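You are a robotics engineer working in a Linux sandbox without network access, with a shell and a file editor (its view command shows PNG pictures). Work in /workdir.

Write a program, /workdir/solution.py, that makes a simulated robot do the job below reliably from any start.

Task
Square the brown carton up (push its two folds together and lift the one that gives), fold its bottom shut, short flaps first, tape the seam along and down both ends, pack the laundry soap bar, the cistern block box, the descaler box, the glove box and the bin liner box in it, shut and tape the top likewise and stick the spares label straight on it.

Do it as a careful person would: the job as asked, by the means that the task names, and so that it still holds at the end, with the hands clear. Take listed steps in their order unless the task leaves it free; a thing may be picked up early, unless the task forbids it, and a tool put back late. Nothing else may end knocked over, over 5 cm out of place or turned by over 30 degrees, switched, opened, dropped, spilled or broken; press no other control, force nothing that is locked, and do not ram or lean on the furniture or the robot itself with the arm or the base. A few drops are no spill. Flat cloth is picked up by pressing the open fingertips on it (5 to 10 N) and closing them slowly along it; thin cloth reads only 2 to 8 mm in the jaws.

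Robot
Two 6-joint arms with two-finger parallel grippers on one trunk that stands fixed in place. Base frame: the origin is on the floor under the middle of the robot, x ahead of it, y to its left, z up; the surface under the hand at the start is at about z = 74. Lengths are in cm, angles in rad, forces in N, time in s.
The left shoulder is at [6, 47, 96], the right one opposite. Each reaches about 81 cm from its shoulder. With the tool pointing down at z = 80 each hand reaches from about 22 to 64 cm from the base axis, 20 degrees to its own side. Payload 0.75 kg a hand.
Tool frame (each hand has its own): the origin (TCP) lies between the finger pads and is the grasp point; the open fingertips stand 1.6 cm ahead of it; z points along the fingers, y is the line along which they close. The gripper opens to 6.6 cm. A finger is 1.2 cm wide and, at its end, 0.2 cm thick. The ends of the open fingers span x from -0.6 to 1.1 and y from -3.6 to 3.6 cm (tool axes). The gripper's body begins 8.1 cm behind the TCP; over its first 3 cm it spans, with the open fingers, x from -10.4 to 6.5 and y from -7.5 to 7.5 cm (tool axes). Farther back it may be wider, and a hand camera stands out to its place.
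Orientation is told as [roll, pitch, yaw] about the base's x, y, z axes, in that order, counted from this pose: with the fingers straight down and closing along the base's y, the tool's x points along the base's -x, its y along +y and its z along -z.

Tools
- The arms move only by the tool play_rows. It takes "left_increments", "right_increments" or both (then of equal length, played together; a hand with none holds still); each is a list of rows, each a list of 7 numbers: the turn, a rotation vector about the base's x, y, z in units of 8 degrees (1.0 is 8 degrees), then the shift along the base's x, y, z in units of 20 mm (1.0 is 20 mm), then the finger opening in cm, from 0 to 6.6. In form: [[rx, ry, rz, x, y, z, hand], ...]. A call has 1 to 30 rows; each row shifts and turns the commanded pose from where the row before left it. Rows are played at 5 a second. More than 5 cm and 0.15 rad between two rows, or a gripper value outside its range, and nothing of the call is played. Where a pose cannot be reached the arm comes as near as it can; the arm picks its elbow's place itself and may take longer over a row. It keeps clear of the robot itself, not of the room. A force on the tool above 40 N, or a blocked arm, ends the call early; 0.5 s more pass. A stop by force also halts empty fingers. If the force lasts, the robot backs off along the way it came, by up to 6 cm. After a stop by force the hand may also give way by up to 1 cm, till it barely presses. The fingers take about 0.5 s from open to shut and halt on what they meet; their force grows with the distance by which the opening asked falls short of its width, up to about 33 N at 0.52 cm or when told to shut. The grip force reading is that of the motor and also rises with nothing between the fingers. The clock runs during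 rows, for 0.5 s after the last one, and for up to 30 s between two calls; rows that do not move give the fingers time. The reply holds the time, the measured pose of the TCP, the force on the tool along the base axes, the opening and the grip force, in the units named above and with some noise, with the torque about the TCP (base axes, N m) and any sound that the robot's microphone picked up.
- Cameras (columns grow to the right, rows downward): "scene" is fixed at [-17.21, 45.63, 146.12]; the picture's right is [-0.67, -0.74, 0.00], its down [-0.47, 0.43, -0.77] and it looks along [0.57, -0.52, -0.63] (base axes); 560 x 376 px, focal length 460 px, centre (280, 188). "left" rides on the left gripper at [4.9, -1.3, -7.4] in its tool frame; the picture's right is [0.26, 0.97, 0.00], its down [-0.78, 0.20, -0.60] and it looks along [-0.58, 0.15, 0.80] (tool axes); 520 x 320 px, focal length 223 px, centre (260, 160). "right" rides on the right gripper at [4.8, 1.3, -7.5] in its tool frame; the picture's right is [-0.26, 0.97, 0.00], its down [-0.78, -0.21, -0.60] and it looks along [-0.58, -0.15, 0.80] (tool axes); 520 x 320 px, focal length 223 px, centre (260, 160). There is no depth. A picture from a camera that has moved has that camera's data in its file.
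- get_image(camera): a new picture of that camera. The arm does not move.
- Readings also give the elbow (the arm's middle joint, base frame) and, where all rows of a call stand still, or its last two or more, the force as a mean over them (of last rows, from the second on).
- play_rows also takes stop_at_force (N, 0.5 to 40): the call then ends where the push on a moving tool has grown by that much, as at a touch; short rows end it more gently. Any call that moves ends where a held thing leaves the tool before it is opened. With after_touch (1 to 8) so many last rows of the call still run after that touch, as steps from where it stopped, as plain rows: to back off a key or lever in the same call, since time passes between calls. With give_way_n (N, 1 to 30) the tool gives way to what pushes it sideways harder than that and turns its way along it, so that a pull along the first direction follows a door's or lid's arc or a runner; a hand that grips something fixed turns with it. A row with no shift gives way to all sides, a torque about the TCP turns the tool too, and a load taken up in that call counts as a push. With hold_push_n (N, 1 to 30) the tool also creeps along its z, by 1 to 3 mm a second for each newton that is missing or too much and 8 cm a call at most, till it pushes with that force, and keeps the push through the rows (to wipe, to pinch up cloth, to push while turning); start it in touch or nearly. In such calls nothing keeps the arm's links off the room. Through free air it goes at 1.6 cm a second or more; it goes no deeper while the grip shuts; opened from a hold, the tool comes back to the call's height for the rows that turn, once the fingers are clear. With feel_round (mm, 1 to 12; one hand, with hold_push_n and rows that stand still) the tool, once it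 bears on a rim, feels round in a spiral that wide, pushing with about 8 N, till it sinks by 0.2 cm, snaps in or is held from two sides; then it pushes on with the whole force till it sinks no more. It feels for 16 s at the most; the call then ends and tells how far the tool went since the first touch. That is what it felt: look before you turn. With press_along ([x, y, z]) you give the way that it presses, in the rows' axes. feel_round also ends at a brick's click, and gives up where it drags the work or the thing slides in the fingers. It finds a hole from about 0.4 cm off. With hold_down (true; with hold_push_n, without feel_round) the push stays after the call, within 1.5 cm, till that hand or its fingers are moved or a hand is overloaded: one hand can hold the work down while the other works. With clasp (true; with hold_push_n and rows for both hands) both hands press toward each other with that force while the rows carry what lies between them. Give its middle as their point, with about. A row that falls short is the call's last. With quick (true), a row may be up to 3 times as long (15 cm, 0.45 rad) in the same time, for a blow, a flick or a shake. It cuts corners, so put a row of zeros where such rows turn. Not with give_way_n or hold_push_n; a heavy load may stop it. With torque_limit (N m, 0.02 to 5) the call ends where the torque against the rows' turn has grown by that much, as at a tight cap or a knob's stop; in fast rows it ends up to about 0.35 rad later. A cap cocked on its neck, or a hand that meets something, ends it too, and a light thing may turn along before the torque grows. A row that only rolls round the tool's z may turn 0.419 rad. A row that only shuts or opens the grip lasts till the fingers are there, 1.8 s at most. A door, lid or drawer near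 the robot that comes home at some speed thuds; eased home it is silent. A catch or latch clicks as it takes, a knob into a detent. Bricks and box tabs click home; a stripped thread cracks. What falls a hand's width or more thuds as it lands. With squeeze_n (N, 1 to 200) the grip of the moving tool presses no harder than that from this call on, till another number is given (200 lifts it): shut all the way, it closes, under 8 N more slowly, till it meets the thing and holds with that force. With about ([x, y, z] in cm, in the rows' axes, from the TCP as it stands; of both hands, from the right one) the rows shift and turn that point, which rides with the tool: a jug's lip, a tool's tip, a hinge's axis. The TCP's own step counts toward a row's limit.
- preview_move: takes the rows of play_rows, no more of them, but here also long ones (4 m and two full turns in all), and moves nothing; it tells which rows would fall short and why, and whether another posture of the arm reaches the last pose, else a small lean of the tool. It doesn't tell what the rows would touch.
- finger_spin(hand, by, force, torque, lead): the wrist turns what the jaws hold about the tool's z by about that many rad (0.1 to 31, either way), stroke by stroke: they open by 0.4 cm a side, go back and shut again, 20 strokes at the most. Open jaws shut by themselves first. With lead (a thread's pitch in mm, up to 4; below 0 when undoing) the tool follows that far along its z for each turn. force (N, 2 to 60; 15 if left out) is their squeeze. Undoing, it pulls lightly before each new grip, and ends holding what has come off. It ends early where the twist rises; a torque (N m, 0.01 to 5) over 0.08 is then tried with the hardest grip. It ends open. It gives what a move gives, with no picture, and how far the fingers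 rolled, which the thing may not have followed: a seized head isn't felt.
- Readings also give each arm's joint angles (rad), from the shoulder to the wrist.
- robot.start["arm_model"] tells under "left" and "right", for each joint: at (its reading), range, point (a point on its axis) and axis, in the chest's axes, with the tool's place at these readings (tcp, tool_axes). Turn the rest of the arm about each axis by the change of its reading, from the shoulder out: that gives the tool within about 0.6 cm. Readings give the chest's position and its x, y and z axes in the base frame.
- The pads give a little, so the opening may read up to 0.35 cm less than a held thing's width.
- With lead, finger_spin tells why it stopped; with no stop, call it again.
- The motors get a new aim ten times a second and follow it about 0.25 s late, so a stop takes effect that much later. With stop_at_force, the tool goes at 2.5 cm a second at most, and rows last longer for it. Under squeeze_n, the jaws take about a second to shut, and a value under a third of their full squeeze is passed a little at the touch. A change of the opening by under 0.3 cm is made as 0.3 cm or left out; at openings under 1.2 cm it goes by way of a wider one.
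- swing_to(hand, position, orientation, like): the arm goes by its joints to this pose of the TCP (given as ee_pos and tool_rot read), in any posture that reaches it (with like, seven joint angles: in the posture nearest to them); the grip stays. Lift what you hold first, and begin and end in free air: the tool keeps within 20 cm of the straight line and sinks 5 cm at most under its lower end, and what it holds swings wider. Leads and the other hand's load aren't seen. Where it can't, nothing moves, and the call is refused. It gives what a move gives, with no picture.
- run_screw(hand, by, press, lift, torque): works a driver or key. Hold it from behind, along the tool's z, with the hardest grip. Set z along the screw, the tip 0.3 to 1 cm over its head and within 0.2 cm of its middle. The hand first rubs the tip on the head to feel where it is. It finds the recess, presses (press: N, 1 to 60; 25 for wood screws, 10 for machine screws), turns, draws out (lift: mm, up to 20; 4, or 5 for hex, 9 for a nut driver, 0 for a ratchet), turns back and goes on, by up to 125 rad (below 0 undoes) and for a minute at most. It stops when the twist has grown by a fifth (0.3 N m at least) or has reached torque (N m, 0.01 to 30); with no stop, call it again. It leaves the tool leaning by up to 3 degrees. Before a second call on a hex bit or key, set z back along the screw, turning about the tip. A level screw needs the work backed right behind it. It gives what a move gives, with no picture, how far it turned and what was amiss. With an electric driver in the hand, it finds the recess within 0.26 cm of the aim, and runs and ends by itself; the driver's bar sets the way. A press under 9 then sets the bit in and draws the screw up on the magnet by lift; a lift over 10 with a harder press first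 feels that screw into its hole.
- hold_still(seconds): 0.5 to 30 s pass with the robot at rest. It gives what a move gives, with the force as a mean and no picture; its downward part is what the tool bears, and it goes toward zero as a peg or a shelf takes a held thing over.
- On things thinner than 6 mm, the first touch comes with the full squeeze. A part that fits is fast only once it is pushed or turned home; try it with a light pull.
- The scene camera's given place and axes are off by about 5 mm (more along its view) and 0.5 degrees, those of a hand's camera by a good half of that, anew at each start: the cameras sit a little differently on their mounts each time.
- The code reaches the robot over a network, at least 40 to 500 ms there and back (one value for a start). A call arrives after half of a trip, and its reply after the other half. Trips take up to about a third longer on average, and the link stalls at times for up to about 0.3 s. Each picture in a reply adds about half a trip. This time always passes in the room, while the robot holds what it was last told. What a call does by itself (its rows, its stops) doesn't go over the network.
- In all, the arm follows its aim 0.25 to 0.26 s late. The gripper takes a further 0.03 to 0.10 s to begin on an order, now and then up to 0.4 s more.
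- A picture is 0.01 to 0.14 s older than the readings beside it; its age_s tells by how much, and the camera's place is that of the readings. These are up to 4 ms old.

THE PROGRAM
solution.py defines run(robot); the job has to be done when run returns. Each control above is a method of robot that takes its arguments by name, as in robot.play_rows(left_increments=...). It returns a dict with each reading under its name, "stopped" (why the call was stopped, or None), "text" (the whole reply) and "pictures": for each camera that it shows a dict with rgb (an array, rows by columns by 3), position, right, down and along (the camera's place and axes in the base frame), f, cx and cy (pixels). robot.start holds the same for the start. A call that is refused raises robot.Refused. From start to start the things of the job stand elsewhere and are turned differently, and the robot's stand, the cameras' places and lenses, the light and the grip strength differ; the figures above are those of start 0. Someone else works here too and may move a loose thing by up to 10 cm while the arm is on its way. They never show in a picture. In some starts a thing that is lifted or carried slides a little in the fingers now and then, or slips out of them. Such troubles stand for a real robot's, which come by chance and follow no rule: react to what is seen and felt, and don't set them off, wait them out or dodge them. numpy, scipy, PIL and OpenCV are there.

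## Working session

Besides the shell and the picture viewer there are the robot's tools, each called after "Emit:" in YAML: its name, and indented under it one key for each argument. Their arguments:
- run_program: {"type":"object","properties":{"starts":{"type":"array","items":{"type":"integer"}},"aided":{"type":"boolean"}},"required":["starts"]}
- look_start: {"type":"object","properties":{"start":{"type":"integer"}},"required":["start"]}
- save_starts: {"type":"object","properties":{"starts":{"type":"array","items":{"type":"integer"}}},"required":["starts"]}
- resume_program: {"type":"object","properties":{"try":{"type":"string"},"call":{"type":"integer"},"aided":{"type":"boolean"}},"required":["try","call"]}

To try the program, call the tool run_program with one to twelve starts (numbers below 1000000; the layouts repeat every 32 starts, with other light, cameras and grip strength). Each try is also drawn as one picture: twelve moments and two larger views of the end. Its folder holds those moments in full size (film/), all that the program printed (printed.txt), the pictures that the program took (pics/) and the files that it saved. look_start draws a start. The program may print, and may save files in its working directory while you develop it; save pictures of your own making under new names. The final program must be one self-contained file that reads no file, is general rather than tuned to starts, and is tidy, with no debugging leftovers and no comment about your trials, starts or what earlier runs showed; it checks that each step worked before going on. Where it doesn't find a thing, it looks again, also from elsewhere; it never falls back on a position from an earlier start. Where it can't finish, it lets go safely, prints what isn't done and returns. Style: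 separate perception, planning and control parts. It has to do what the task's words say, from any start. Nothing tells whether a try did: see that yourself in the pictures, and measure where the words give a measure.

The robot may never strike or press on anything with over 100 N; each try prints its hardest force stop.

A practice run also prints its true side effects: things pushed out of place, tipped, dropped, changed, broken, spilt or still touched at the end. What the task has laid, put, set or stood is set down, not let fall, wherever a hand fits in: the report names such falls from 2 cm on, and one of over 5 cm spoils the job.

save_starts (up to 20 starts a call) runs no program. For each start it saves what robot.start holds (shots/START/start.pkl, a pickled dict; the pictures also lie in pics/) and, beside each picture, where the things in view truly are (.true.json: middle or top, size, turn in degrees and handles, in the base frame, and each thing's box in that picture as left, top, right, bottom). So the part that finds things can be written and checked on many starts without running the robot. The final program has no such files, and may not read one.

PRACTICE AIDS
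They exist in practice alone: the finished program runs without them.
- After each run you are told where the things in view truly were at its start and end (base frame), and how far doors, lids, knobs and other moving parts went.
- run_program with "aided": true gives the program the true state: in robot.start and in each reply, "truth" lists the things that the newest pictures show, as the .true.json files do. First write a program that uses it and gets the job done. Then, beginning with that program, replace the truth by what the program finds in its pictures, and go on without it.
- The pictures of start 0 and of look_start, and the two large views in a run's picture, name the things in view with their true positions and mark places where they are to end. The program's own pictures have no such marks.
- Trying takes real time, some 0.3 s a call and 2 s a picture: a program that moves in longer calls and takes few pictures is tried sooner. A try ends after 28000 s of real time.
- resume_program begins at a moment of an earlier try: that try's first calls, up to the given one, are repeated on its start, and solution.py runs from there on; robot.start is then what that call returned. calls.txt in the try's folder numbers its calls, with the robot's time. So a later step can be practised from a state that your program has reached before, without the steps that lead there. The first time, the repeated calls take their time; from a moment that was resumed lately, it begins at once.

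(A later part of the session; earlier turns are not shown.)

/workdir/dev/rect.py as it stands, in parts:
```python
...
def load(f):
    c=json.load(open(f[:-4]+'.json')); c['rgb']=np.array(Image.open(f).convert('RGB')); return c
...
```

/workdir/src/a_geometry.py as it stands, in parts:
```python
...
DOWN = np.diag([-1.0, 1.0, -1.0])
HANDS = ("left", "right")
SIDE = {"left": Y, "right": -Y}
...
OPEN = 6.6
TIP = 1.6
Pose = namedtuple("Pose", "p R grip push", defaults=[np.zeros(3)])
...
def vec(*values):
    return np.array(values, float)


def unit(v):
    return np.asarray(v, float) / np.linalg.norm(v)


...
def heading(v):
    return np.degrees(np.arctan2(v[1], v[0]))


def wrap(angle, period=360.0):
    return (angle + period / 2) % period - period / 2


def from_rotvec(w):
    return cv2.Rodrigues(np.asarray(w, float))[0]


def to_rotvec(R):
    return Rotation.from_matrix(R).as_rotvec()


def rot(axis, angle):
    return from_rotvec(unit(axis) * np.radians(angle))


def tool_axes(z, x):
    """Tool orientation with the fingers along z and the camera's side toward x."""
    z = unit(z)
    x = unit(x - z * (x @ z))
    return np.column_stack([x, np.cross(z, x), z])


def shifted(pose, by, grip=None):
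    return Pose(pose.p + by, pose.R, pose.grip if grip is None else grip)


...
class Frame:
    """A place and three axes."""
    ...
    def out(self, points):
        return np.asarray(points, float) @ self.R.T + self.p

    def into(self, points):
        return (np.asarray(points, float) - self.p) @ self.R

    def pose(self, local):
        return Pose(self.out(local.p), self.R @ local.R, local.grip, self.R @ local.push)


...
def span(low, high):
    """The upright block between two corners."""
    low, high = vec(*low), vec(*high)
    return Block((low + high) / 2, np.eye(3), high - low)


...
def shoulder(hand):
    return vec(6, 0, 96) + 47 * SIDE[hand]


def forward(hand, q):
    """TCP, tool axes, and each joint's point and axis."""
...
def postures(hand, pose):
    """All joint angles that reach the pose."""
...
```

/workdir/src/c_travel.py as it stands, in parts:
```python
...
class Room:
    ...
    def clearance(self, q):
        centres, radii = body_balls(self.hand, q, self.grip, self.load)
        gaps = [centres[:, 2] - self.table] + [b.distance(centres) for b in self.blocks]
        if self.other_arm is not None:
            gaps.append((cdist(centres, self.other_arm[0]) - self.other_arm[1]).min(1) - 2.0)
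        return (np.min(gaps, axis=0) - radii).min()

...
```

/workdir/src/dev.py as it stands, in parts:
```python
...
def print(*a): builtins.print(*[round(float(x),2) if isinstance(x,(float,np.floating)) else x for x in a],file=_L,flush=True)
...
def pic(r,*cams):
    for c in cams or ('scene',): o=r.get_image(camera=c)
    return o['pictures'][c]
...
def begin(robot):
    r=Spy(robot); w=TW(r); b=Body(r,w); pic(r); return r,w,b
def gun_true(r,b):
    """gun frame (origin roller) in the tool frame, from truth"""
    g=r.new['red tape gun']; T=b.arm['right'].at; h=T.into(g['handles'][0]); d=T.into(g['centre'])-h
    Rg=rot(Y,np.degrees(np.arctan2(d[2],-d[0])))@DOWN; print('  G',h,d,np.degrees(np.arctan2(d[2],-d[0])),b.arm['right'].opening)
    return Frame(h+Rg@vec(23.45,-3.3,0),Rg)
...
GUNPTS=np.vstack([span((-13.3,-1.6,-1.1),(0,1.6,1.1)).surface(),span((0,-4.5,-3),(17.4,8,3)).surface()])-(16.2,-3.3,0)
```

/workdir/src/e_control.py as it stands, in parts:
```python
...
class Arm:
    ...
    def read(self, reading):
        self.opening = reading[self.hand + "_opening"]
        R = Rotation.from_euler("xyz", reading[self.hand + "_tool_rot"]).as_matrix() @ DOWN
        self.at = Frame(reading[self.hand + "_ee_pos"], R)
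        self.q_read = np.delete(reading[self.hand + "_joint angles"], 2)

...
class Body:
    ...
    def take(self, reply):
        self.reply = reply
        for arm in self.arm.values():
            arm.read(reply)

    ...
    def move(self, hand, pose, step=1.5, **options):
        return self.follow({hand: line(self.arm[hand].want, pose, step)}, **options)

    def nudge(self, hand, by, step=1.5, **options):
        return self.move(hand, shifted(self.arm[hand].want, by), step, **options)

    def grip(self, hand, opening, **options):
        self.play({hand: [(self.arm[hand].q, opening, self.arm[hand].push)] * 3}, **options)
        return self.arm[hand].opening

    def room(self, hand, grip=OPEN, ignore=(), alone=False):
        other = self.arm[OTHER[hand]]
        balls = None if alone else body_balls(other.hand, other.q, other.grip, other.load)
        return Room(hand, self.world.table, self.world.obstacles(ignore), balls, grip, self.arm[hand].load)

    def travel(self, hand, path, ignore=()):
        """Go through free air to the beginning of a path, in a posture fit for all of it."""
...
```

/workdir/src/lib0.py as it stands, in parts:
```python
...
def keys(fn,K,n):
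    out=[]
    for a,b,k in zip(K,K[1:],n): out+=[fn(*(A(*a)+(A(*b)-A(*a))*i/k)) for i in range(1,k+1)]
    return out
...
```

View /workdir/v/a.png

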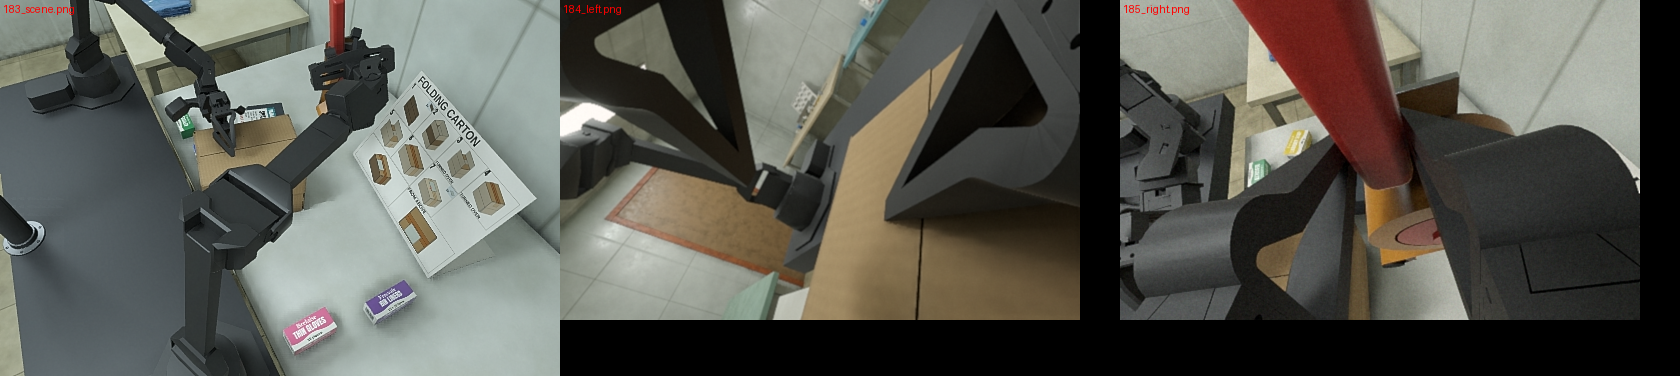

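```bash
cd /workdir && cat dev/camerr.py; python3 dev/camerr.py | head -40; ls runs/038*/pics | tail -12; python3 - <<'E'
import pickle
f=open('/workdir/runs/038_start10/replies.pkl','rb'); R=[]
try:
    while 1: R.append(pickle.load(f))
except EOFError: pass
print(R[-1].keys()); print(R[-1]['truth'][:3]); print(R[-4].keys(), len(R[-4].get('truth') or []))
E
```

```text
import json,pickle,numpy as np,itertools
from scipy.spatial.transform import Rotation as Rot
from scipy.optimize import least_squares
np.set_printoptions(precision=2,suppress=True,linewidth=200)
for s in range(0,32):
    d=pickle.load(open(f'shots/{s}/start.pkl','rb'))
    out=[]
    for c in ['scene','left','right']:
        P=d['pictures'][c]; H,W=P['rgb'].shape[:2]
        obs=[]
        for t in json.load(open(f'shots/{s}/pics/000_{c}.true.json'))['things']:
            if 'box' in t and 'size' in t and len(t['size'])==3 and ('box' in t['name'] or 'soap' in t['name'] or t['name'] in('brown carton','spares label')):
                C=np.array(list(itertools.product([-.5,.5],repeat=3)))*t['size']@Rot.from_euler('z',t['yaw'],degrees=True).as_matrix().T+t['centre']
                obs.append((C,np.array(t['box'],float)))
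        R=np.array([P['right'],P['down'],P['along']]).T
        def res(x):
            Rr=Rot.from_rotvec(np.radians(x[:3])).as_matrix()@R; r=[]
            for C,b in obs:
                q=(C-P['position']-x[3:])@Rr; u=q[:,:2]/q[:,2:]*P['f']+[P['cx'],P['cy']]
                e=np.r_[u.min(0),u.max(0)]-b
                ok=(b>0)&(b<[W,H,W,H]); r+=list(e[ok])
            return np.r_[r,x[:3]/10,x[3:]/2]
        o=least_squares(res,np.zeros(6),loss='soft_l1')
        out.append(f"{c[0]} n{len(o.fun)-6} {o.x} {np.sqrt((o.fun**2).mean()):.1f}")
    if s<14: print(s,' | '.join(out))
0 s n28 [ 1.19 -0.12  0.76 -1.85 -1.48  2.49] 6.2 | l n19 [-15.07   2.23   1.08   0.93   8.31   1.92] 26.9 | r n8 [-3.05 -0.54  0.68  0.24  0.72  0.64] 1.2
1 s n24 [ 0.96 -0.9  -0.46 -0.86  0.24  0.24] 0.6 | l n18 [-30.7    0.28  -6.97  -0.05  21.9   -0.02] 13.8 | r n7 [ -2.26 -10.78  12.54 -11.52   0.23   0.88] 2.6
2 s n20 [ 0.32  0.12 -0.03 -0.33 -0.2   0.55] 4.2 | l n16 [-1.   -2.17 -1.05 -0.3  -0.22  0.42] 1.0 | r n15 [ 6.12  1.9  -2.82 -0.37  0.1   0.91] 6.1
3 s n24 [ 0.    0.57 -0.11 -0.23 -0.18 -0.18] 2.2 | l n20 [-7.5   1.96 -1.94 -0.3   4.69  3.12] 5.5 | r n10 [-3.06 -0.94 -1.06  0.69 -0.07 -0.37] 5.8
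4 s n24 [-0.05  0.8  -0.41  0.61  0.11  0.56] 0.6 | l n13 [-30.71   2.7   -5.96   0.75  20.64   4.87] 18.2 | r n14 [ 5.37  3.62  2.63  1.2  -4.19  2.21] 11.0
5 s n24 [-0.68 -0.34 -0.45 -0.56  0.87  0.35] 6.0 | l n16 [-30.22   2.26 -11.55   0.31  17.07  -0.44] 16.2 | r n11 [-4.33 -6.91  6.24 -6.21 -0.88 -2.83] 13.0
6 s n24 [ 0.15  0.1   0.1  -0.55  0.5  -0.34] 0.4 | l n17 [-27.12   9.37  -4.34   2.93  14.66  10.12] 16.0 | r n10 [-3.65 -6.2  -0.04 -2.82  1.87 -1.64] 11.1
7 s n16 [-0.23 -0.24  0.06  0.07  0.27 -0.17] 4.8 | l n13 [ 2.88 -2.04 -2.19  1.13 -1.39  0.14] 2.3 | r n14 [ 5.07 -1.22  1.37  0.19 -4.92  2.51] 19.3
8 s n24 [-0.18 -0.09 -0.23 -0.22  0.24  0.12] 2.6 | l n18 [-6.88 -2.83 -1.05 -2.15  2.79  1.15] 11.3 | r n8 [ 1.56  1.87 -3.5  -0.04  0.3   0.59] 0.5
9 s n28 [ 0.04 -0.21 -0.15 -0.09 -0.   -0.17] 10.3 | l n15 [ 1.8  -2.13 -2.65  0.29 -0.18 -0.27] 1.5 | r n11 [-4.36 -2.06  3.24 -1.32  0.35 -2.38] 11.4
10 s n24 [ 0.25 -0.85 -0.07 -0.39 -0.63  0.21] 5.9 | l n20 [-3.06  5.39 -3.84  0.28  2.48  2.3 ] 6.2 | r n10 [-1.36 -3.26  5.55 -5.68  0.46 -3.24] 15.6
11 s n24 [-0.6  -0.6   0.07 -1.41  0.79  0.4 ] 2.8 | l n17 [-11.16   1.5   -2.16   0.01   6.87   4.3 ] 9.1 | r n14 [ 5.25  2.49  2.47  1.47 -5.05  2.75] 6.3
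12 s n20 [-1.24  0.57 -0.08  0.61  0.88  2.1 ] 2.0 | l n16 [-0.85  0.03  2.85  0.22 -0.08  0.03] 0.5 | r n4 [-1.34 -1.4  -0.38  0.1  -0.24 -0.32] 0.1
13 s n24 [-0.06 -0.68  0.82 -2.91  0.18 -0.08] 3.7 | l n7 [ 0.1   1.52  2.68 -0.01  0.    1.07] 4.8 | r n14 [ 2.3  -0.06 -2.03 -1.09 -0.61 -0.82] 16.1
167_scene.json
167_scene.png
171_right.json
171_right.png
179_right.json
179_right.png
183_scene.json
183_scene.png
184_left.json
184_left.png
185_right.json
185_right.png
dict_keys(['stopped', 'text', 'taken', 'truth'])
[{'name': 'brown carton', 'centre': [31.0, -14.8, 87.9], 'size': [24.0, 10.6, 0.4], 'yaw': -13.0, 'tilt': 90, 'foot_top_z': [82.6, 93.2]}, {'name': 'laundry soap bar', 'centre': [36.8, 33.6, 75.7], 'size': [9.5, 5.2, 3.4], 'yaw': 66.0, 'tilt': 0, 'foot_top_z': [74.0, 77.4]}, {'name': 'brown carton inside', 'top': [32.8, -6.3, 92.6], 'size': [22.8, 15.8], 'yaw': -13.0}]
dict_keys(['stopped', 'text', 'clock', 'left_ee_pos', 'left_tool_rot', 'left_contact_force', 'left_moment', 'left_opening', 'left_grip_force', 'left_joint angles', 'left_elbow', 'right_ee_pos', 'right_tool_rot', 'right_contact_force', 'right_moment', 'right_opening', 'right_grip_force', 'right_joint angles', 'right_elbow', "right joints allow a turn about the tool's z of", 'chest position', 'chest axes', 'truth']) 11
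```

```bash
cd /workdir && dev/b <<'E'
def run(robot):
    r,w,b=begin(robot); R,L='right','left'; a=b.arm[R]
    b.travel(R,[Pose(vec(36,-55,94),DOWN,6.6)]); pic(r,R); g=r.T['red tape gun']
    G=Frame(vec(*g['handles'][0][:2],0),rot(Z,g['yaw'])); T=rot(Y,-20)@DOWN; p=G.pose(Pose(vec(7.25-1.2,0,75.7)-TIP*T[:,2],T,4.2))
    b.travel(R,[shifted(p,7*Z-2*X)]); b.move(R,shifted(p,-1*X)); b.move(R,p); print(b.grip(R,0)); b.nudge(R,4*Z,step=.7); b.nudge(R,18*Z); pic(r,R); G=gun_true(r,b); a.load=G.out(GUNPTS)
    pic(r,L); g=r.T['descaler box']; p=Pose(vec(*g['centre'])+.3*Z,rot(Z,wrap(g['yaw'],180))@DOWN,6.6)
    b.travel(L,[shifted(p,7*Z)]); b.move(L,p); print(b.grip(L,0,squeeze_n=12)); b.nudge(L,20*Z); pic(r,L)
    rng=np.random.default_rng(1); D=[]
    for h,name in((R,'red tape gun'),(L,'descaler box')):
        n=0; pic(r,h)
        while n<70:
            q=vec(rng.uniform(-.2,1.0),rng.uniform(-.5,.7),rng.uniform(1.0,2.3),rng.uniform(-1.8,1.8),rng.uniform(.3,1.7),rng.uniform(-2,2))
            if n%2: q=b.arm[h].q+rng.normal(0,.08,6)
            P=Pose(*forward(h,q)[:2],0)
            if b.room(h,2,ignore=['red tape gun','descaler box']).clearance(q)<6 or P.p[0]>52 or P.p[1]*SIDE[h][1]<10 or not postures(h,P): continue
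            try: b.travel(h,[P],ignore=['red tape gun','descaler box'])
            except Failure as e: continue
            o=r.hold_still(seconds=.5); b.take(o); n+=1
            if name not in r.new: pic(r,h)
            D.append((h,b.arm[h].q_read,b.arm[h].at.p,b.arm[h].at.R,b.arm[h].slack,r.new.get(name)))
        b.travel(h,[Pose(vec(30,0,105)+50*SIDE[h],DOWN,0)],ignore=['red tape gun','descaler box'])
    pickle.dump(D,open('cal.pkl','wb'))
E
```

```text
(no output)
```

Emit:
run_program:
  starts: [10,3]
  aided: true

```text
start 10: the program ran to its end; ended at 771 s after 342 calls; force stops 0; side effects: sp gun is still touched; picture: runs/039_start10/film.png
truly, at the start (base frame, cm): brown carton middle [38.3, -12.6, 74.2], turned -81.0 degrees; laundry soap bar middle [36.8, 33.6, 75.7], turned 66.0 degrees; brown carton inside top [33.6, -13.3, 82.8], turned -81.0 degrees; cistern block box middle [28.8, 13.2, 75.5], turned -10.0 degrees; descaler box middle [25.2, 26.7, 75.8], turned -92.0 degrees; glove box middle [28.2, -46.0, 75.9], turned 1.0 degrees; bin liner box middle [47.2, -48.7, 76.0], turned 1.0 degrees; spares label middle [44.1, 13.5, 81.5], turned -108.0 degrees; brown carton back bottom flap middle [31.3, -30.8, 75.2], turned to 0.0 degrees (shut 90.0, open 0.0); brown carton back wall middle [40.9, -29.3, 75.2], turned to 178.0 degrees (shut 90.0, open 0.0); brown carton front bottom flap middle [28.7, -14.0, 74.2], turned to 0.0 degrees (shut 90.0, open 0.0); brown carton left bottom flap middle [28.6, -10.5, 74.9], turned to 0.0 degrees (shut 90.0, open 0.0); brown carton left wall middle [37.7, -9.1, 74.9], turned to 2.0 degrees (shut 90.0, open 0.0); brown carton back top flap middle [50.4, -27.9, 75.2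], turned to 0.0 degrees (shut 90.0, open 0.0); brown carton front top flap middle [47.8, -11.1, 74.2], turned to 0.0 degrees (shut 90.0, open 0.0); brown carton left top flap middle [46.9, -7.7, 74.9], turned to 0.0 degrees (shut 90.0, open 0.0)
truly, at the end (base frame, cm): laundry soap bar middle [36.8, 33.6, 75.7], turned 66.0 degrees; brown carton inside top [33.6, -13.3, 82.8], turned -81.0 degrees; cistern block box middle [28.8, 13.2, 75.5], turned -10.0 degrees; descaler box middle [27.2, 36.0, 75.8], turned -92.0 degrees; glove box middle [28.2, -46.0, 75.9], turned 1.0 degrees; bin liner box middle [47.2, -48.7, 76.0], turned 1.0 degrees; spares label middle [44.1, 13.5, 81.5], turned -108.0 degrees; red tape gun middle [33.2, -48.0, 103.0], turned 0.0 degrees; brown carton back bottom flap middle [31.3, -30.8, 75.2], turned to 0.0 degrees (shut 90.0, open 0.0); brown carton back wall middle [40.9, -29.3, 75.2], turned to 178.0 degrees (shut 90.0, open 0.0); brown carton back top flap middle [50.4, -27.9, 75.2], turned to 0.0 degrees (shut 90.0, open 0.0)
truly, parts that move: brown carton back bottom flap turns from 90 (shut) to 0 (open) degrees: 0 at the start, 0 to 0 on the way, 0 at the end; brown carton back wall turns from 90 (shut) to 0 (open) degrees: 178 at the start, 178 to 178 on the way, 178 at the end; brown carton front bottom flap turns from 90 (shut) to 0 (open) degrees: 0 at the start, 0 to 0 on the way, 0 at the end; brown carton left bottom flap turns from 90 (shut) to 0 (open) degrees: 0 at the start, 0 to 0 on the way, 0 at the end; brown carton left wall turns from 90 (shut) to 0 (open) degrees: 2 at the start, 2 to 2 on the way, 2 at the end; brown carton back top flap turns from 90 (shut) to 0 (open) degrees: 0 at the start, 0 to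 0 on the way, 0 at the end; brown carton front top flap turns from 90 (shut) to 0 (open) degrees: 0 at the start, 0 to 0 on the way, 0 at the end; brown carton left top flap turns from 90 (shut) to 0 (open) degrees: 0 at the start, 0 to 0 on the way, 0 at the end

start 3: the program ran to its end; ended at 857 s after 343 calls; force stops 0; side effects: sp gun is still touched; sp descaler is still touched; picture: runs/039_start3/film.png
truly, at the start (base frame, cm): brown carton middle [45.5, -3.1, 74.2], turned -87.0 degrees; laundry soap bar middle [38.6, 15.0, 75.7], turned -14.0 degrees; brown carton inside top [40.8, -3.3, 82.8], turned -87.0 degrees; cistern block box middle [38.2, 25.9, 75.5], turned -20.0 degrees; descaler box middle [39.4, 38.0, 75.8], turned 43.0 degrees; glove box middle [35.7, -36.7, 75.9], turned -23.0 degrees; bin liner box middle [59.1, -38.9, 76.0], turned -164.0 degrees; spares label middle [49.8, 27.4, 81.5], turned -84.0 degrees; brown carton left bottom flap middle [36.1, 0.0, 74.9], turned to 0.0 degrees (shut 90.0, open 0.0); brown carton left wall middle [45.3, 0.4, 74.9], turned to 2.0 degrees (shut 90.0, open 0.0); brown carton front bottom flap middle [35.9, -3.6, 74.2], turned to 0.0 degrees (shut 90.0, open 0.0); brown carton back bottom flap middle [36.7, -20.5, 75.2], turned to 0.0 degrees (shut 90.0, open 0.0); label feeder middle [52.4, 27.7, 77.7], turned -84.0 degrees; brown carton back wall middle [46.3, -20.0, 75.2], turned to 178.0 degrees (shut 90.0, open 0.0); brown carton left top flap middle [54.5, 0.9, 74.9], turned to 0.0 degrees (shut 90.0, open 0.0); brown carton right wall middle [46.5, -23.6, 74.5], turned to 2.0 degrees (shut 90.0, open 0.0)
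truly, at the end (base frame, cm): laundry soap bar middle [38.6, 15.0, 75.7], turned -14.0 degrees; cistern block box middle [38.2, 25.9, 75.5], turned -20.0 degrees; descaler box middle [29.9, 49.9, 104.9], turned 0.0 degrees; glove box middle [35.7, -36.7, 75.9], turned -23.0 degrees; bin liner box middle [59.1, -38.9, 76.0], turned -164.0 degrees; spares label middle [49.8, 27.4, 81.5], turned -84.0 degrees; red tape gun middle [33.4, -48.6, 102.8], turned -1.0 degrees; brown carton right bottom flap middle [37.3, -24.0, 74.5], turned to -0.0 degrees (shut 90.0, open 0.0); label feeder middle [52.4, 27.7, 77.7], turned -84.0 degrees; brown carton back bottom flap middle [36.7, -20.5, 75.2], turned to 0.0 degrees (shut 90.0, open 0.0); brown carton right wall middle [46.5, -23.6, 74.5], turned to 2.0 degrees (shut 90.0, open 0.0)
truly, parts that move: brown carton left bottom flap turns from 90 (shut) to 0 (open) degrees: 0 at the start, 0 to 0 on the way, 0 at the end; brown carton left wall turns from 90 (shut) to 0 (open) degrees: 2 at the start, 2 to 2 on the way, 2 at the end; brown carton front bottom flap turns from 90 (shut) to 0 (open) degrees: 0 at the start, 0 to 0 on the way, 0 at the end; brown carton back bottom flap turns from 90 (shut) to 0 (open) degrees: 0 at the start, 0 to 0 on the way, 0 at the end; brown carton back wall turns from 90 (shut) to 0 (open) degrees: 178 at the start, 178 to 178 on the way, 178 at the end; brown carton left top flap turns from 90 (shut) to 0 (open) degrees: 0 at the start, 0 to 0 on the way, 0 at the end; brown carton right wall turns from 90 (shut) to 0 (open) degrees: 2 at the start, 2 to 2 on the way, 2 at the end; brown carton front top flap turns from 90 (shut) to 0 (open) degrees: 0 at the start, 0 to 0 on the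 way, 0 at the end
```

```bash
cd /workdir && dev/l | head -20; ls runs/039*
```

```text
/workdir/runs/039_start10 342 770.9 s play_rows
2.17
  G [ 5.22 -0.09 -1.39] [-8.94  1.53  2.89] 17.9 2.17
  ! 13 ["left hand out of reach, approached as far as the arm can: row 5 (row 5: the arm would meet the robot's body; short by 0.4 cm and 0.0 rad)"]
5.09
runs/039_start10:
cal.pkl
calls.txt
film
film.png
log.txt
pics
printed.txt
replies.pkl
solution.py

runs/039_start3:
cal.pkl
calls.txt
film
film.png
log.txt
pics
printed.txt
replies.pkl
solution.py
```

```bash
cd /workdir && cat > dev/calfit.py <<'E'
import pickle,numpy as np,runpy,sys
from scipy.optimize import least_squares
S=runpy.run_path('/workdir/src/a_geometry.py'); globals().update(S)
np.set_printoptions(precision=2,suppress=True,linewidth=200)
def torque(h,q,load):
    p,R,pts,ax=forward(h,q)
    masses=[((pts[0]+pts[2])/2,8,2),((pts[2]+pts[3])/2,7,3),(pts[3]+R[:,2]*9+R[:,0]*(-.5),7,6),(p+R@load[1],load[0],6)]
    t=np.zeros(6)
    for c,w,n in masses: t[:n]+=(np.cross(ax,c-pts)@(-w*Z))[:n]
    return t/100
for run,h in(('039_start10','right'),('039_start3','right'),('039_start3','left')):
    D=[d for d in pickle.load(open(f'/workdir/runs/{run}/cal.pkl','rb')) if d[0]==h and d[5]]
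    pts=lambda t:[t['centre']]+t.get('handles',[])
    L=np.array([[(np.array(c)-d[2])@d[3] for c in pts(d[5])] for d in D]); print(run,h,len(D),'mean',L.mean(0).ravel(),'sd',L.std(0).ravel())
    load=(3,L.mean(0)[0]) if h=='right' else (1,L.mean(0)[0])
    T=np.array([torque(h,d[1],load) for d in D])
    def res(x,use):
        r=[]; G=from_rotvec(x[3:6])@DOWN
        for d,t in zip(D,T):
            dq=np.radians(x[6:12]*use[0]+x[12:18]*t*use[1]+x[18:24]*np.tanh(t/.05)*use[2]+x[24:30]*d[4]*use[3])
            p0,R0=forward(h,d[1])[:2]; p1,R1=forward(h,d[1]+dq)[:2]; p=d[2]+p1-p0; R=R1@R0.T@d[3]
            r+=list(p+R@x[:3]-d[5]['centre']); Rg=R@G
            if h=='right': r+=list(p+R@x[:3]-Rg@vec(9.35,1.7,0)-d[5]['handles'][0])
            r+=[.1*wrap(heading(Rg[:,0])-d[5]['yaw'],180)*np.hypot(*Rg[:2,0]),.1*(np.degrees(np.arccos(Rg[2,2]))-d[5]['tilt'])]
        return np.r_[r,x[6:]*.02]
    for use in[(0,0,0,0),(1,0,0,0),(1,1,0,0),(1,0,1,0),(1,1,1,0),(1,1,1,1)]:
        x0=np.zeros(30); x0[:3]=L.mean(0)[0]; x0[4]=.3*(h=='right')
        o=least_squares(res,x0,args=(use,),loss='soft_l1',f_scale=.3,max_nfev=15); e=o.fun[:-24].reshape(len(D),-1)
        print(use,np.sqrt((e**2).mean(0)),*[o.x[6+6*k:12+6*k] for k in range(4) if use[k]])
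E
python3 dev/calfit.py
```

```text
039_start10 right 70 mean [-3.14  1.93  1.82  5.56  0.22 -1.59] sd [0.78 0.65 0.62 0.67 0.5  0.58]
(0, 0, 0, 0) [0.47 0.77 0.78 0.4  0.7  0.62 0.2  0.2 ]
(1, 0, 0, 0) [0.14 0.11 0.07 0.12 0.12 0.07 0.05 0.04] [-1.42 -0.45  0.47  3.42 -0.62  0.07]
(1, 1, 0, 0) [0.15 0.11 0.06 0.12 0.11 0.06 0.05 0.04] [-1.42 -0.57  0.4   3.42 -0.62  0.08] [-0.    0.03  0.02 -0.    0.   -0.59]
(1, 0, 1, 0) [0.14 0.11 0.07 0.12 0.12 0.07 0.05 0.04] [-1.42 -0.49  0.23  3.42 -0.61  0.06] [ 0.    0.04  0.23  0.03  0.   -0.04]
(1, 1, 1, 0) [0.14 0.11 0.06 0.12 0.11 0.06 0.05 0.04] [-1.43 -0.55  0.19  3.42 -0.62  0.09] [ 0.    0.03  0.02 -0.08  0.1  -1.29] [-0.   -0.04  0.19  0.09 -0.06  0.08]
(1, 1, 1, 1) [0.14 0.1  0.06 0.12 0.11 0.06 0.05 0.04] [-1.42 -0.55  0.17  3.4  -0.63  0.06] [ 0.    0.03  0.03 -0.08  0.11 -1.43] [-0.   -0.05  0.17  0.08 -0.07  0.09] [ 0.04 -0.01 -0.01 -0.03  0.03 -0.08]
039_start3 right 70 mean [-3.86  1.53  2.13  4.75 -0.16 -1.52] sd [0.7  0.46 0.4  0.6  0.39 0.42]
(0, 0, 0, 0) [0.38 0.59 0.61 0.34 0.58 0.49 0.14 0.18]
(1, 0, 0, 0) [0.15 0.22 0.18 0.15 0.22 0.19 0.05 0.05] [ 0.82  1.1  -0.87 -2.79  1.21  0.2 ]
(1, 1, 0, 0) [0.15 0.22 0.08 0.17 0.22 0.09 0.05 0.05] [ 0.83  1.59 -1.99 -2.81  1.27  0.1 ] [-0.   -0.1   0.24  0.03 -0.17  1.36]
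(1, 0, 1, 0) [0.15 0.22 0.18 0.16 0.22 0.18 0.05 0.05] [ 0.82  1.12 -0.41 -2.78  1.25  0.16] [-0.   -0.01 -0.41 -0.13 -0.15  0.09]
(1, 1, 1, 0) [0.15 0.21 0.08 0.17 0.22 0.09 0.05 0.05] [ 0.83  1.54 -0.91 -2.8   1.26  0.03] [-0.   -0.11  0.21  0.19 -0.04 -0.17] [ 0.    0.09 -0.91 -0.19 -0.11  0.17]
(1, 1, 1, 1) [0.14 0.18 0.07 0.15 0.18 0.08 0.05 0.05] [ 0.83  1.52 -0.84 -2.79  1.22 -0.01] [-0.   -0.11  0.19  0.16 -0.09 -0.17] [ 0.    0.09 -0.84 -0.15 -0.03  0.22] [-0.18 -0.   -0.02  0.02 -0.14 -0.12]
039_start3 left 70 mean [ 0.21 -0.07  0.28] sd [0.18 0.28 0.3 ]
(0, 0, 0, 0) [0.24 0.26 0.28 0.04 0.09]
(1, 0, 0, 0) [0.12 0.15 0.11 0.03 0.03] [-0.62  0.54 -0.39  1.04  0.9   0.02]
(1, 1, 0, 0) [0.11 0.16 0.05 0.03 0.03] [-0.6   0.77 -0.71  1.02  0.81  0.04] [ 0.   -0.08  0.12 -0.11 -0.2  -0.77]
(1, 0, 1, 0) [0.12 0.15 0.1  0.03 0.03] [-0.62  0.28 -0.2   1.03  0.91  0.01] [ 0.    0.28 -0.2  -0.01 -0.06 -0.25]
(1, 1, 1, 0) [0.11 0.16 0.05 0.03 0.03] [-0.61  0.38 -0.38  1.02  0.82  0.04] [ 0.   -0.08  0.13 -0.49 -0.15  0.01] [-0.    0.38 -0.38  0.22 -0.03 -0.21]
(1, 1, 1, 1) [0.1  0.15 0.05 0.03 0.03] [-0.62  0.4  -0.39  1.04  0.86  0.04] [-0.   -0.08  0.13 -0.42 -0.12  0.02] [ 0.    0.4  -0.39  0.19 -0.04 -0.22] [-0.08  0.    0.02  0.01 -0.03  0.01]
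```

```bash
cd /workdir && cat > dev/calfit2.py <<'E'
exec(open('/workdir/dev/calfit.py').read().split("for run,h in")[0])
for run,h in(('039_start10','right'),('039_start3','right'),('039_start3','left')):
    D=[d for d in pickle.load(open(f'/workdir/runs/{run}/cal.pkl','rb')) if d[0]==h and d[5]]
    e=np.array([np.r_[d[2]-forward(h,d[1])[0],np.degrees(to_rotvec(d[3]@forward(h,d[1])[1].T))] for d in D]); print(run,h,'fk vs reading',e.mean(0),e.std(0))
    L=np.array([(np.array(d[5]['centre'])-d[2])@d[3] for d in D]); load=(3 if h=='right' else 1,L.mean(0))
    T=np.array([torque(h,d[1],load) for d in D])
    def res(x,use):
        r=[]; G=from_rotvec(x[3:6])@DOWN
        for d,t in zip(D,T):
            dq=np.radians(x[6:12]*use[0]+x[12:18]*t*use[1]+x[24:30]*d[4]*use[3]+x[30:36]*(d[1]-vec(0,0,1.5,0,1,0))*use[4])
            p0,R0=forward(h,d[1])[:2]; p1,R1,pt,ax=forward(h,d[1]+dq); R=R1@R0.T@d[3]
            p=d[2]+p1-p0+use[2]*(x[18:21]+x[21]*unit(pt[2]-pt[1])+x[22]*unit(pt[3]-pt[2])+x[23]*ax[1])
            r+=list(p+R@x[:3]-d[5]['centre']); Rg=R@G
            if h=='right': r+=list(p+R@x[:3]-Rg@vec(9.35,1.7,0)-d[5]['handles'][0])
            r+=[.1*wrap(heading(Rg[:,0])-d[5]['yaw'],180)*np.hypot(*Rg[:2,0]),.1*(np.degrees(np.arccos(Rg[2,2]))-d[5]['tilt'])]
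        return np.r_[r,x[6:]*.05]
    for use in[(1,0,1,0,0),(1,0,0,0,1),(1,0,1,1,0),(1,1,1,1,1)]:
        x0=np.zeros(36); x0[:3]=L.mean(0); x0[4]=.3*(h=='right')
        o=least_squares(res,x0,args=(use,),loss='soft_l1',f_scale=.3,max_nfev=10); e=o.fun[:-30].reshape(len(D),-1)
        print(use,np.sqrt((e**2).mean(0))[:3],*[o.x[6+6*k:12+6*k] for k in range(5) if use[k]])
    # residual along waist direction
    w=[(ee[:3]@unit(np.cross(Z,d[2]-shoulder(h))))/np.hypot(*(d[2]-shoulder(h))[:2])*57.3 for ee,d in zip(e,D)]; print(np.sort(w)[::5])
E
python3 dev/calfit2.py; python3 -c "
import cv2; print(cv2.__version__, hasattr(cv2,'SIFT_create'))
import pickle
for s in (0,1,2,3,10,17):
    d=pickle.load(open(f'/workdir/shots/{s}/start.pkl','rb')); print(s,[(c,p['f'],p['cx'],p['cy'],p['rgb'].shape) for c,p in d['pictures'].items()], d['pictures']['scene']['position'], d['chest position'])
print(d['pictures']['left'].keys()); print(d['arm_model']['right'])"
```

```text
039_start10 right fk vs reading [-0.01  0.    0.01  0.02 -0.   -0.02] [0.03 0.03 0.03 0.06 0.07 0.08]
(1, 0, 1, 0, 0) [0.04 0.06 0.05] [-0.99 -0.12  0.15  3.49 -0.5  -0.01] [-0.09 -0.36  0.03 -0.01  0.03 -0.03]
(1, 0, 0, 0, 1) [0.14 0.09 0.06] [-1.52 -0.31  0.32  3.39 -0.47  0.02] [ 0.26  0.19  0.1  -0.05  0.19 -0.03]
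(1, 0, 1, 1, 0) [0.04 0.06 0.05] [-0.99 -0.11  0.14  3.49 -0.5  -0.01] [-0.1  -0.36  0.03 -0.    0.03 -0.03] [-0.   -0.    0.   -0.01 -0.01 -0.02]
(1, 1, 1, 1, 1) [0.11 0.11 0.19] [-0.8  -0.01 -0.11  2.62 -0.17  0.01] [ 0.    0.   -0.01 -0.08  0.    0.01] [-0.11 -0.34 -0.02  0.02  0.03 -0.06] [ 0.04  0.   -0.02 -0.09 -0.03 -0.1 ] [-0.07 -0.02  0.06 -0.58 -0.03 -0.11]
[-0.46 -0.25 -0.19 -0.09 -0.08 -0.06 -0.02 -0.01  0.03  0.05  0.11  0.15  0.19  0.34]
039_start3 right fk vs reading [-0.01 -0.    0.01  0.02 -0.   -0.01] [0.03 0.03 0.03 0.06 0.07 0.07]
(1, 0, 1, 0, 0) [0.06 0.08 0.06] [ 0.79 -0.1   0.48 -2.92  1.22  0.02] [ 0.64  0.35  0.13 -0.06  0.02 -0.02]
(1, 0, 0, 0, 1) [0.1  0.11 0.09] [ 1.12  0.61 -0.32 -2.55  0.57 -0.01] [-0.87 -0.69 -0.3   0.23 -0.58  0.14]
(1, 0, 1, 1, 0) [0.05 0.08 0.06] [ 0.79 -0.09  0.47 -2.91  1.2   0.02] [ 0.65  0.35  0.14 -0.07 -0.   -0.02] [ 0.    0.01 -0.   -0.02  0.   -0.03]
(1, 1, 1, 1, 1) [0.06 0.08 0.09] [ 0.91 -0.78  1.02 -3.05  1.12  0.01] [-0.    0.12 -0.12  0.14 -0.01  0.74] [ 0.52  0.32  0.03  0.06  0.06 -0.03] [-0.   -0.02  0.    0.02 -0.02 -0.06] [-0.2  -0.78 -0.2  -0.24 -0.13  0.06]
[-0.29 -0.18 -0.14 -0.11 -0.1  -0.07 -0.04 -0.01 -0.    0.02  0.07  0.09  0.14  0.18]
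039_start3 left fk vs reading [-0.    0.    0.01 -0.02 -0.    0.02] [0.03 0.03 0.03 0.06 0.07 0.06]
(1, 0, 1, 0, 0) [0.02 0.03 0.03] [-0.32 -0.16  0.43  1.09  0.7  -0.  ] [ 0.44  0.11  0.03  0.02  0.01 -0.01]
(1, 0, 0, 0, 1) [0.1  0.11 0.05] [-0.43  0.49 -0.44  1.03  0.89  0.01] [-0.55 -0.51  0.1   0.04 -0.06 -0.06]
(1, 0, 1, 1, 0) [0.02 0.03 0.03] [-0.31 -0.16  0.43  1.09  0.7  -0.  ] [ 0.44  0.11  0.03  0.02  0.01 -0.01] [ 0.   -0.    0.    0.    0.01  0.04]
(1, 1, 1, 1, 1) [0.02 0.03 0.03] [-0.3  -0.11  0.34  1.09  0.68 -0.  ] [-0.   -0.    0.02 -0.05  0.02 -0.17] [ 0.42  0.12  0.03  0.01  0.01 -0.  ] [ 0.    0.    0.   -0.    0.01  0.08] [-0.02 -0.04  0.02  0.03  0.08 -0.08]
[-0.11 -0.06 -0.04 -0.03 -0.03 -0.02 -0.01  0.    0.01  0.01  0.02  0.03  0.07  0.08]
4.12.0 True
0 [('scene', 460.3, 280.0, 188.0, (376, 560, 3)), ('right', 222.9, 260.0, 160.0, (320, 520, 3)), ('left', 222.9, 260.0, 160.0, (320, 520, 3))] [-17.21  45.63 146.12] [0.01, 0.01, 96.01]
1 [('scene', 460.3, 280.0, 188.0, (376, 560, 3)), ('right', 222.9, 260.0, 160.0, (320, 520, 3)), ('left', 222.9, 260.0, 160.0, (320, 520, 3))] [ 24.45 -78.98 148.38] [-0.02, -0.01, 96.01]
2 [('scene', 489.4, 280.0, 188.0, (376, 560, 3)), ('right', 222.9, 260.0, 160.0, (320, 520, 3)), ('left', 222.9, 260.0, 160.0, (320, 520, 3))] [  6.18 -60.59 157.38] [-0.01, 0.01, 95.99]
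3 [('scene', 516.5, 280.0, 188.0, (376, 560, 3)), ('right', 222.9, 260.0, 160.0, (320, 520, 3)), ('left', 222.9, 260.0, 160.0, (320, 520, 3))] [   6.98 -100.14  172.27] [-0.02, -0.0, 95.99]
10 [('scene', 395.1, 280.0, 188.0, (376, 560, 3)), ('right', 222.9, 260.0, 160.0, (320, 520, 3)), ('left', 222.9, 260.0, 160.0, (320, 520, 3))] [  9.57 -65.92 162.17] [-0.0, -0.01, 96.01]
17 [('scene', 398.6, 280.0, 188.0, (376, 560, 3)), ('right', 222.9, 260.0, 160.0, (320, 520, 3)), ('left', 222.9, 260.0, 160.0, (320, 520, 3))] [-20.98  34.56 162.85] [-0.0, 0.0, 95.98]
dict_keys(['position', 'right', 'down', 'along', 'f', 'cx', 'cy', 'age_s', 'rgb'])
{'at': [0.7765, 0.38642, 0.0, 1.32017, 0.00017, 1.45194, 0.77126], 'range': [[-3.05433, 3.05433], [-1.81514, 1.22173], [0.0, 0.0], [0.03491, 3.10669], [-3.05433, 3.05433], [-1.8326, 2.19911], [-3.05433, 3.05433]], 'point': [[6.0, -47.0, -4.81], [6.0, -47.0, 0.0], [6.0, -47.0, 0.0], [18.0, -35.21, 25.54], [32.14, -21.33, 22.83], [39.21, -14.38, 21.48], [39.08, -14.51, 11.01]], 'axis': [[0.0, 0.0, 1.0], [-0.7007, 0.7134, 0.0], [0.0, 0.0, 0.0], [-0.7007, 0.7134, 0.0], [0.7069, 0.6943, -0.1354], [-0.7007, 0.7134, 0.0002], [-0.0123, -0.0118, -0.9999]], 'slides': [False, False, False, False, False, False, False], 'tcp': [38.97, -14.62, 1.51], 'tool_axes': [[-0.9999, -0.0042, 0.0115], [-0.0044, 0.9999, -0.0118], [-0.0115, -0.0118, -0.9999]]}
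```

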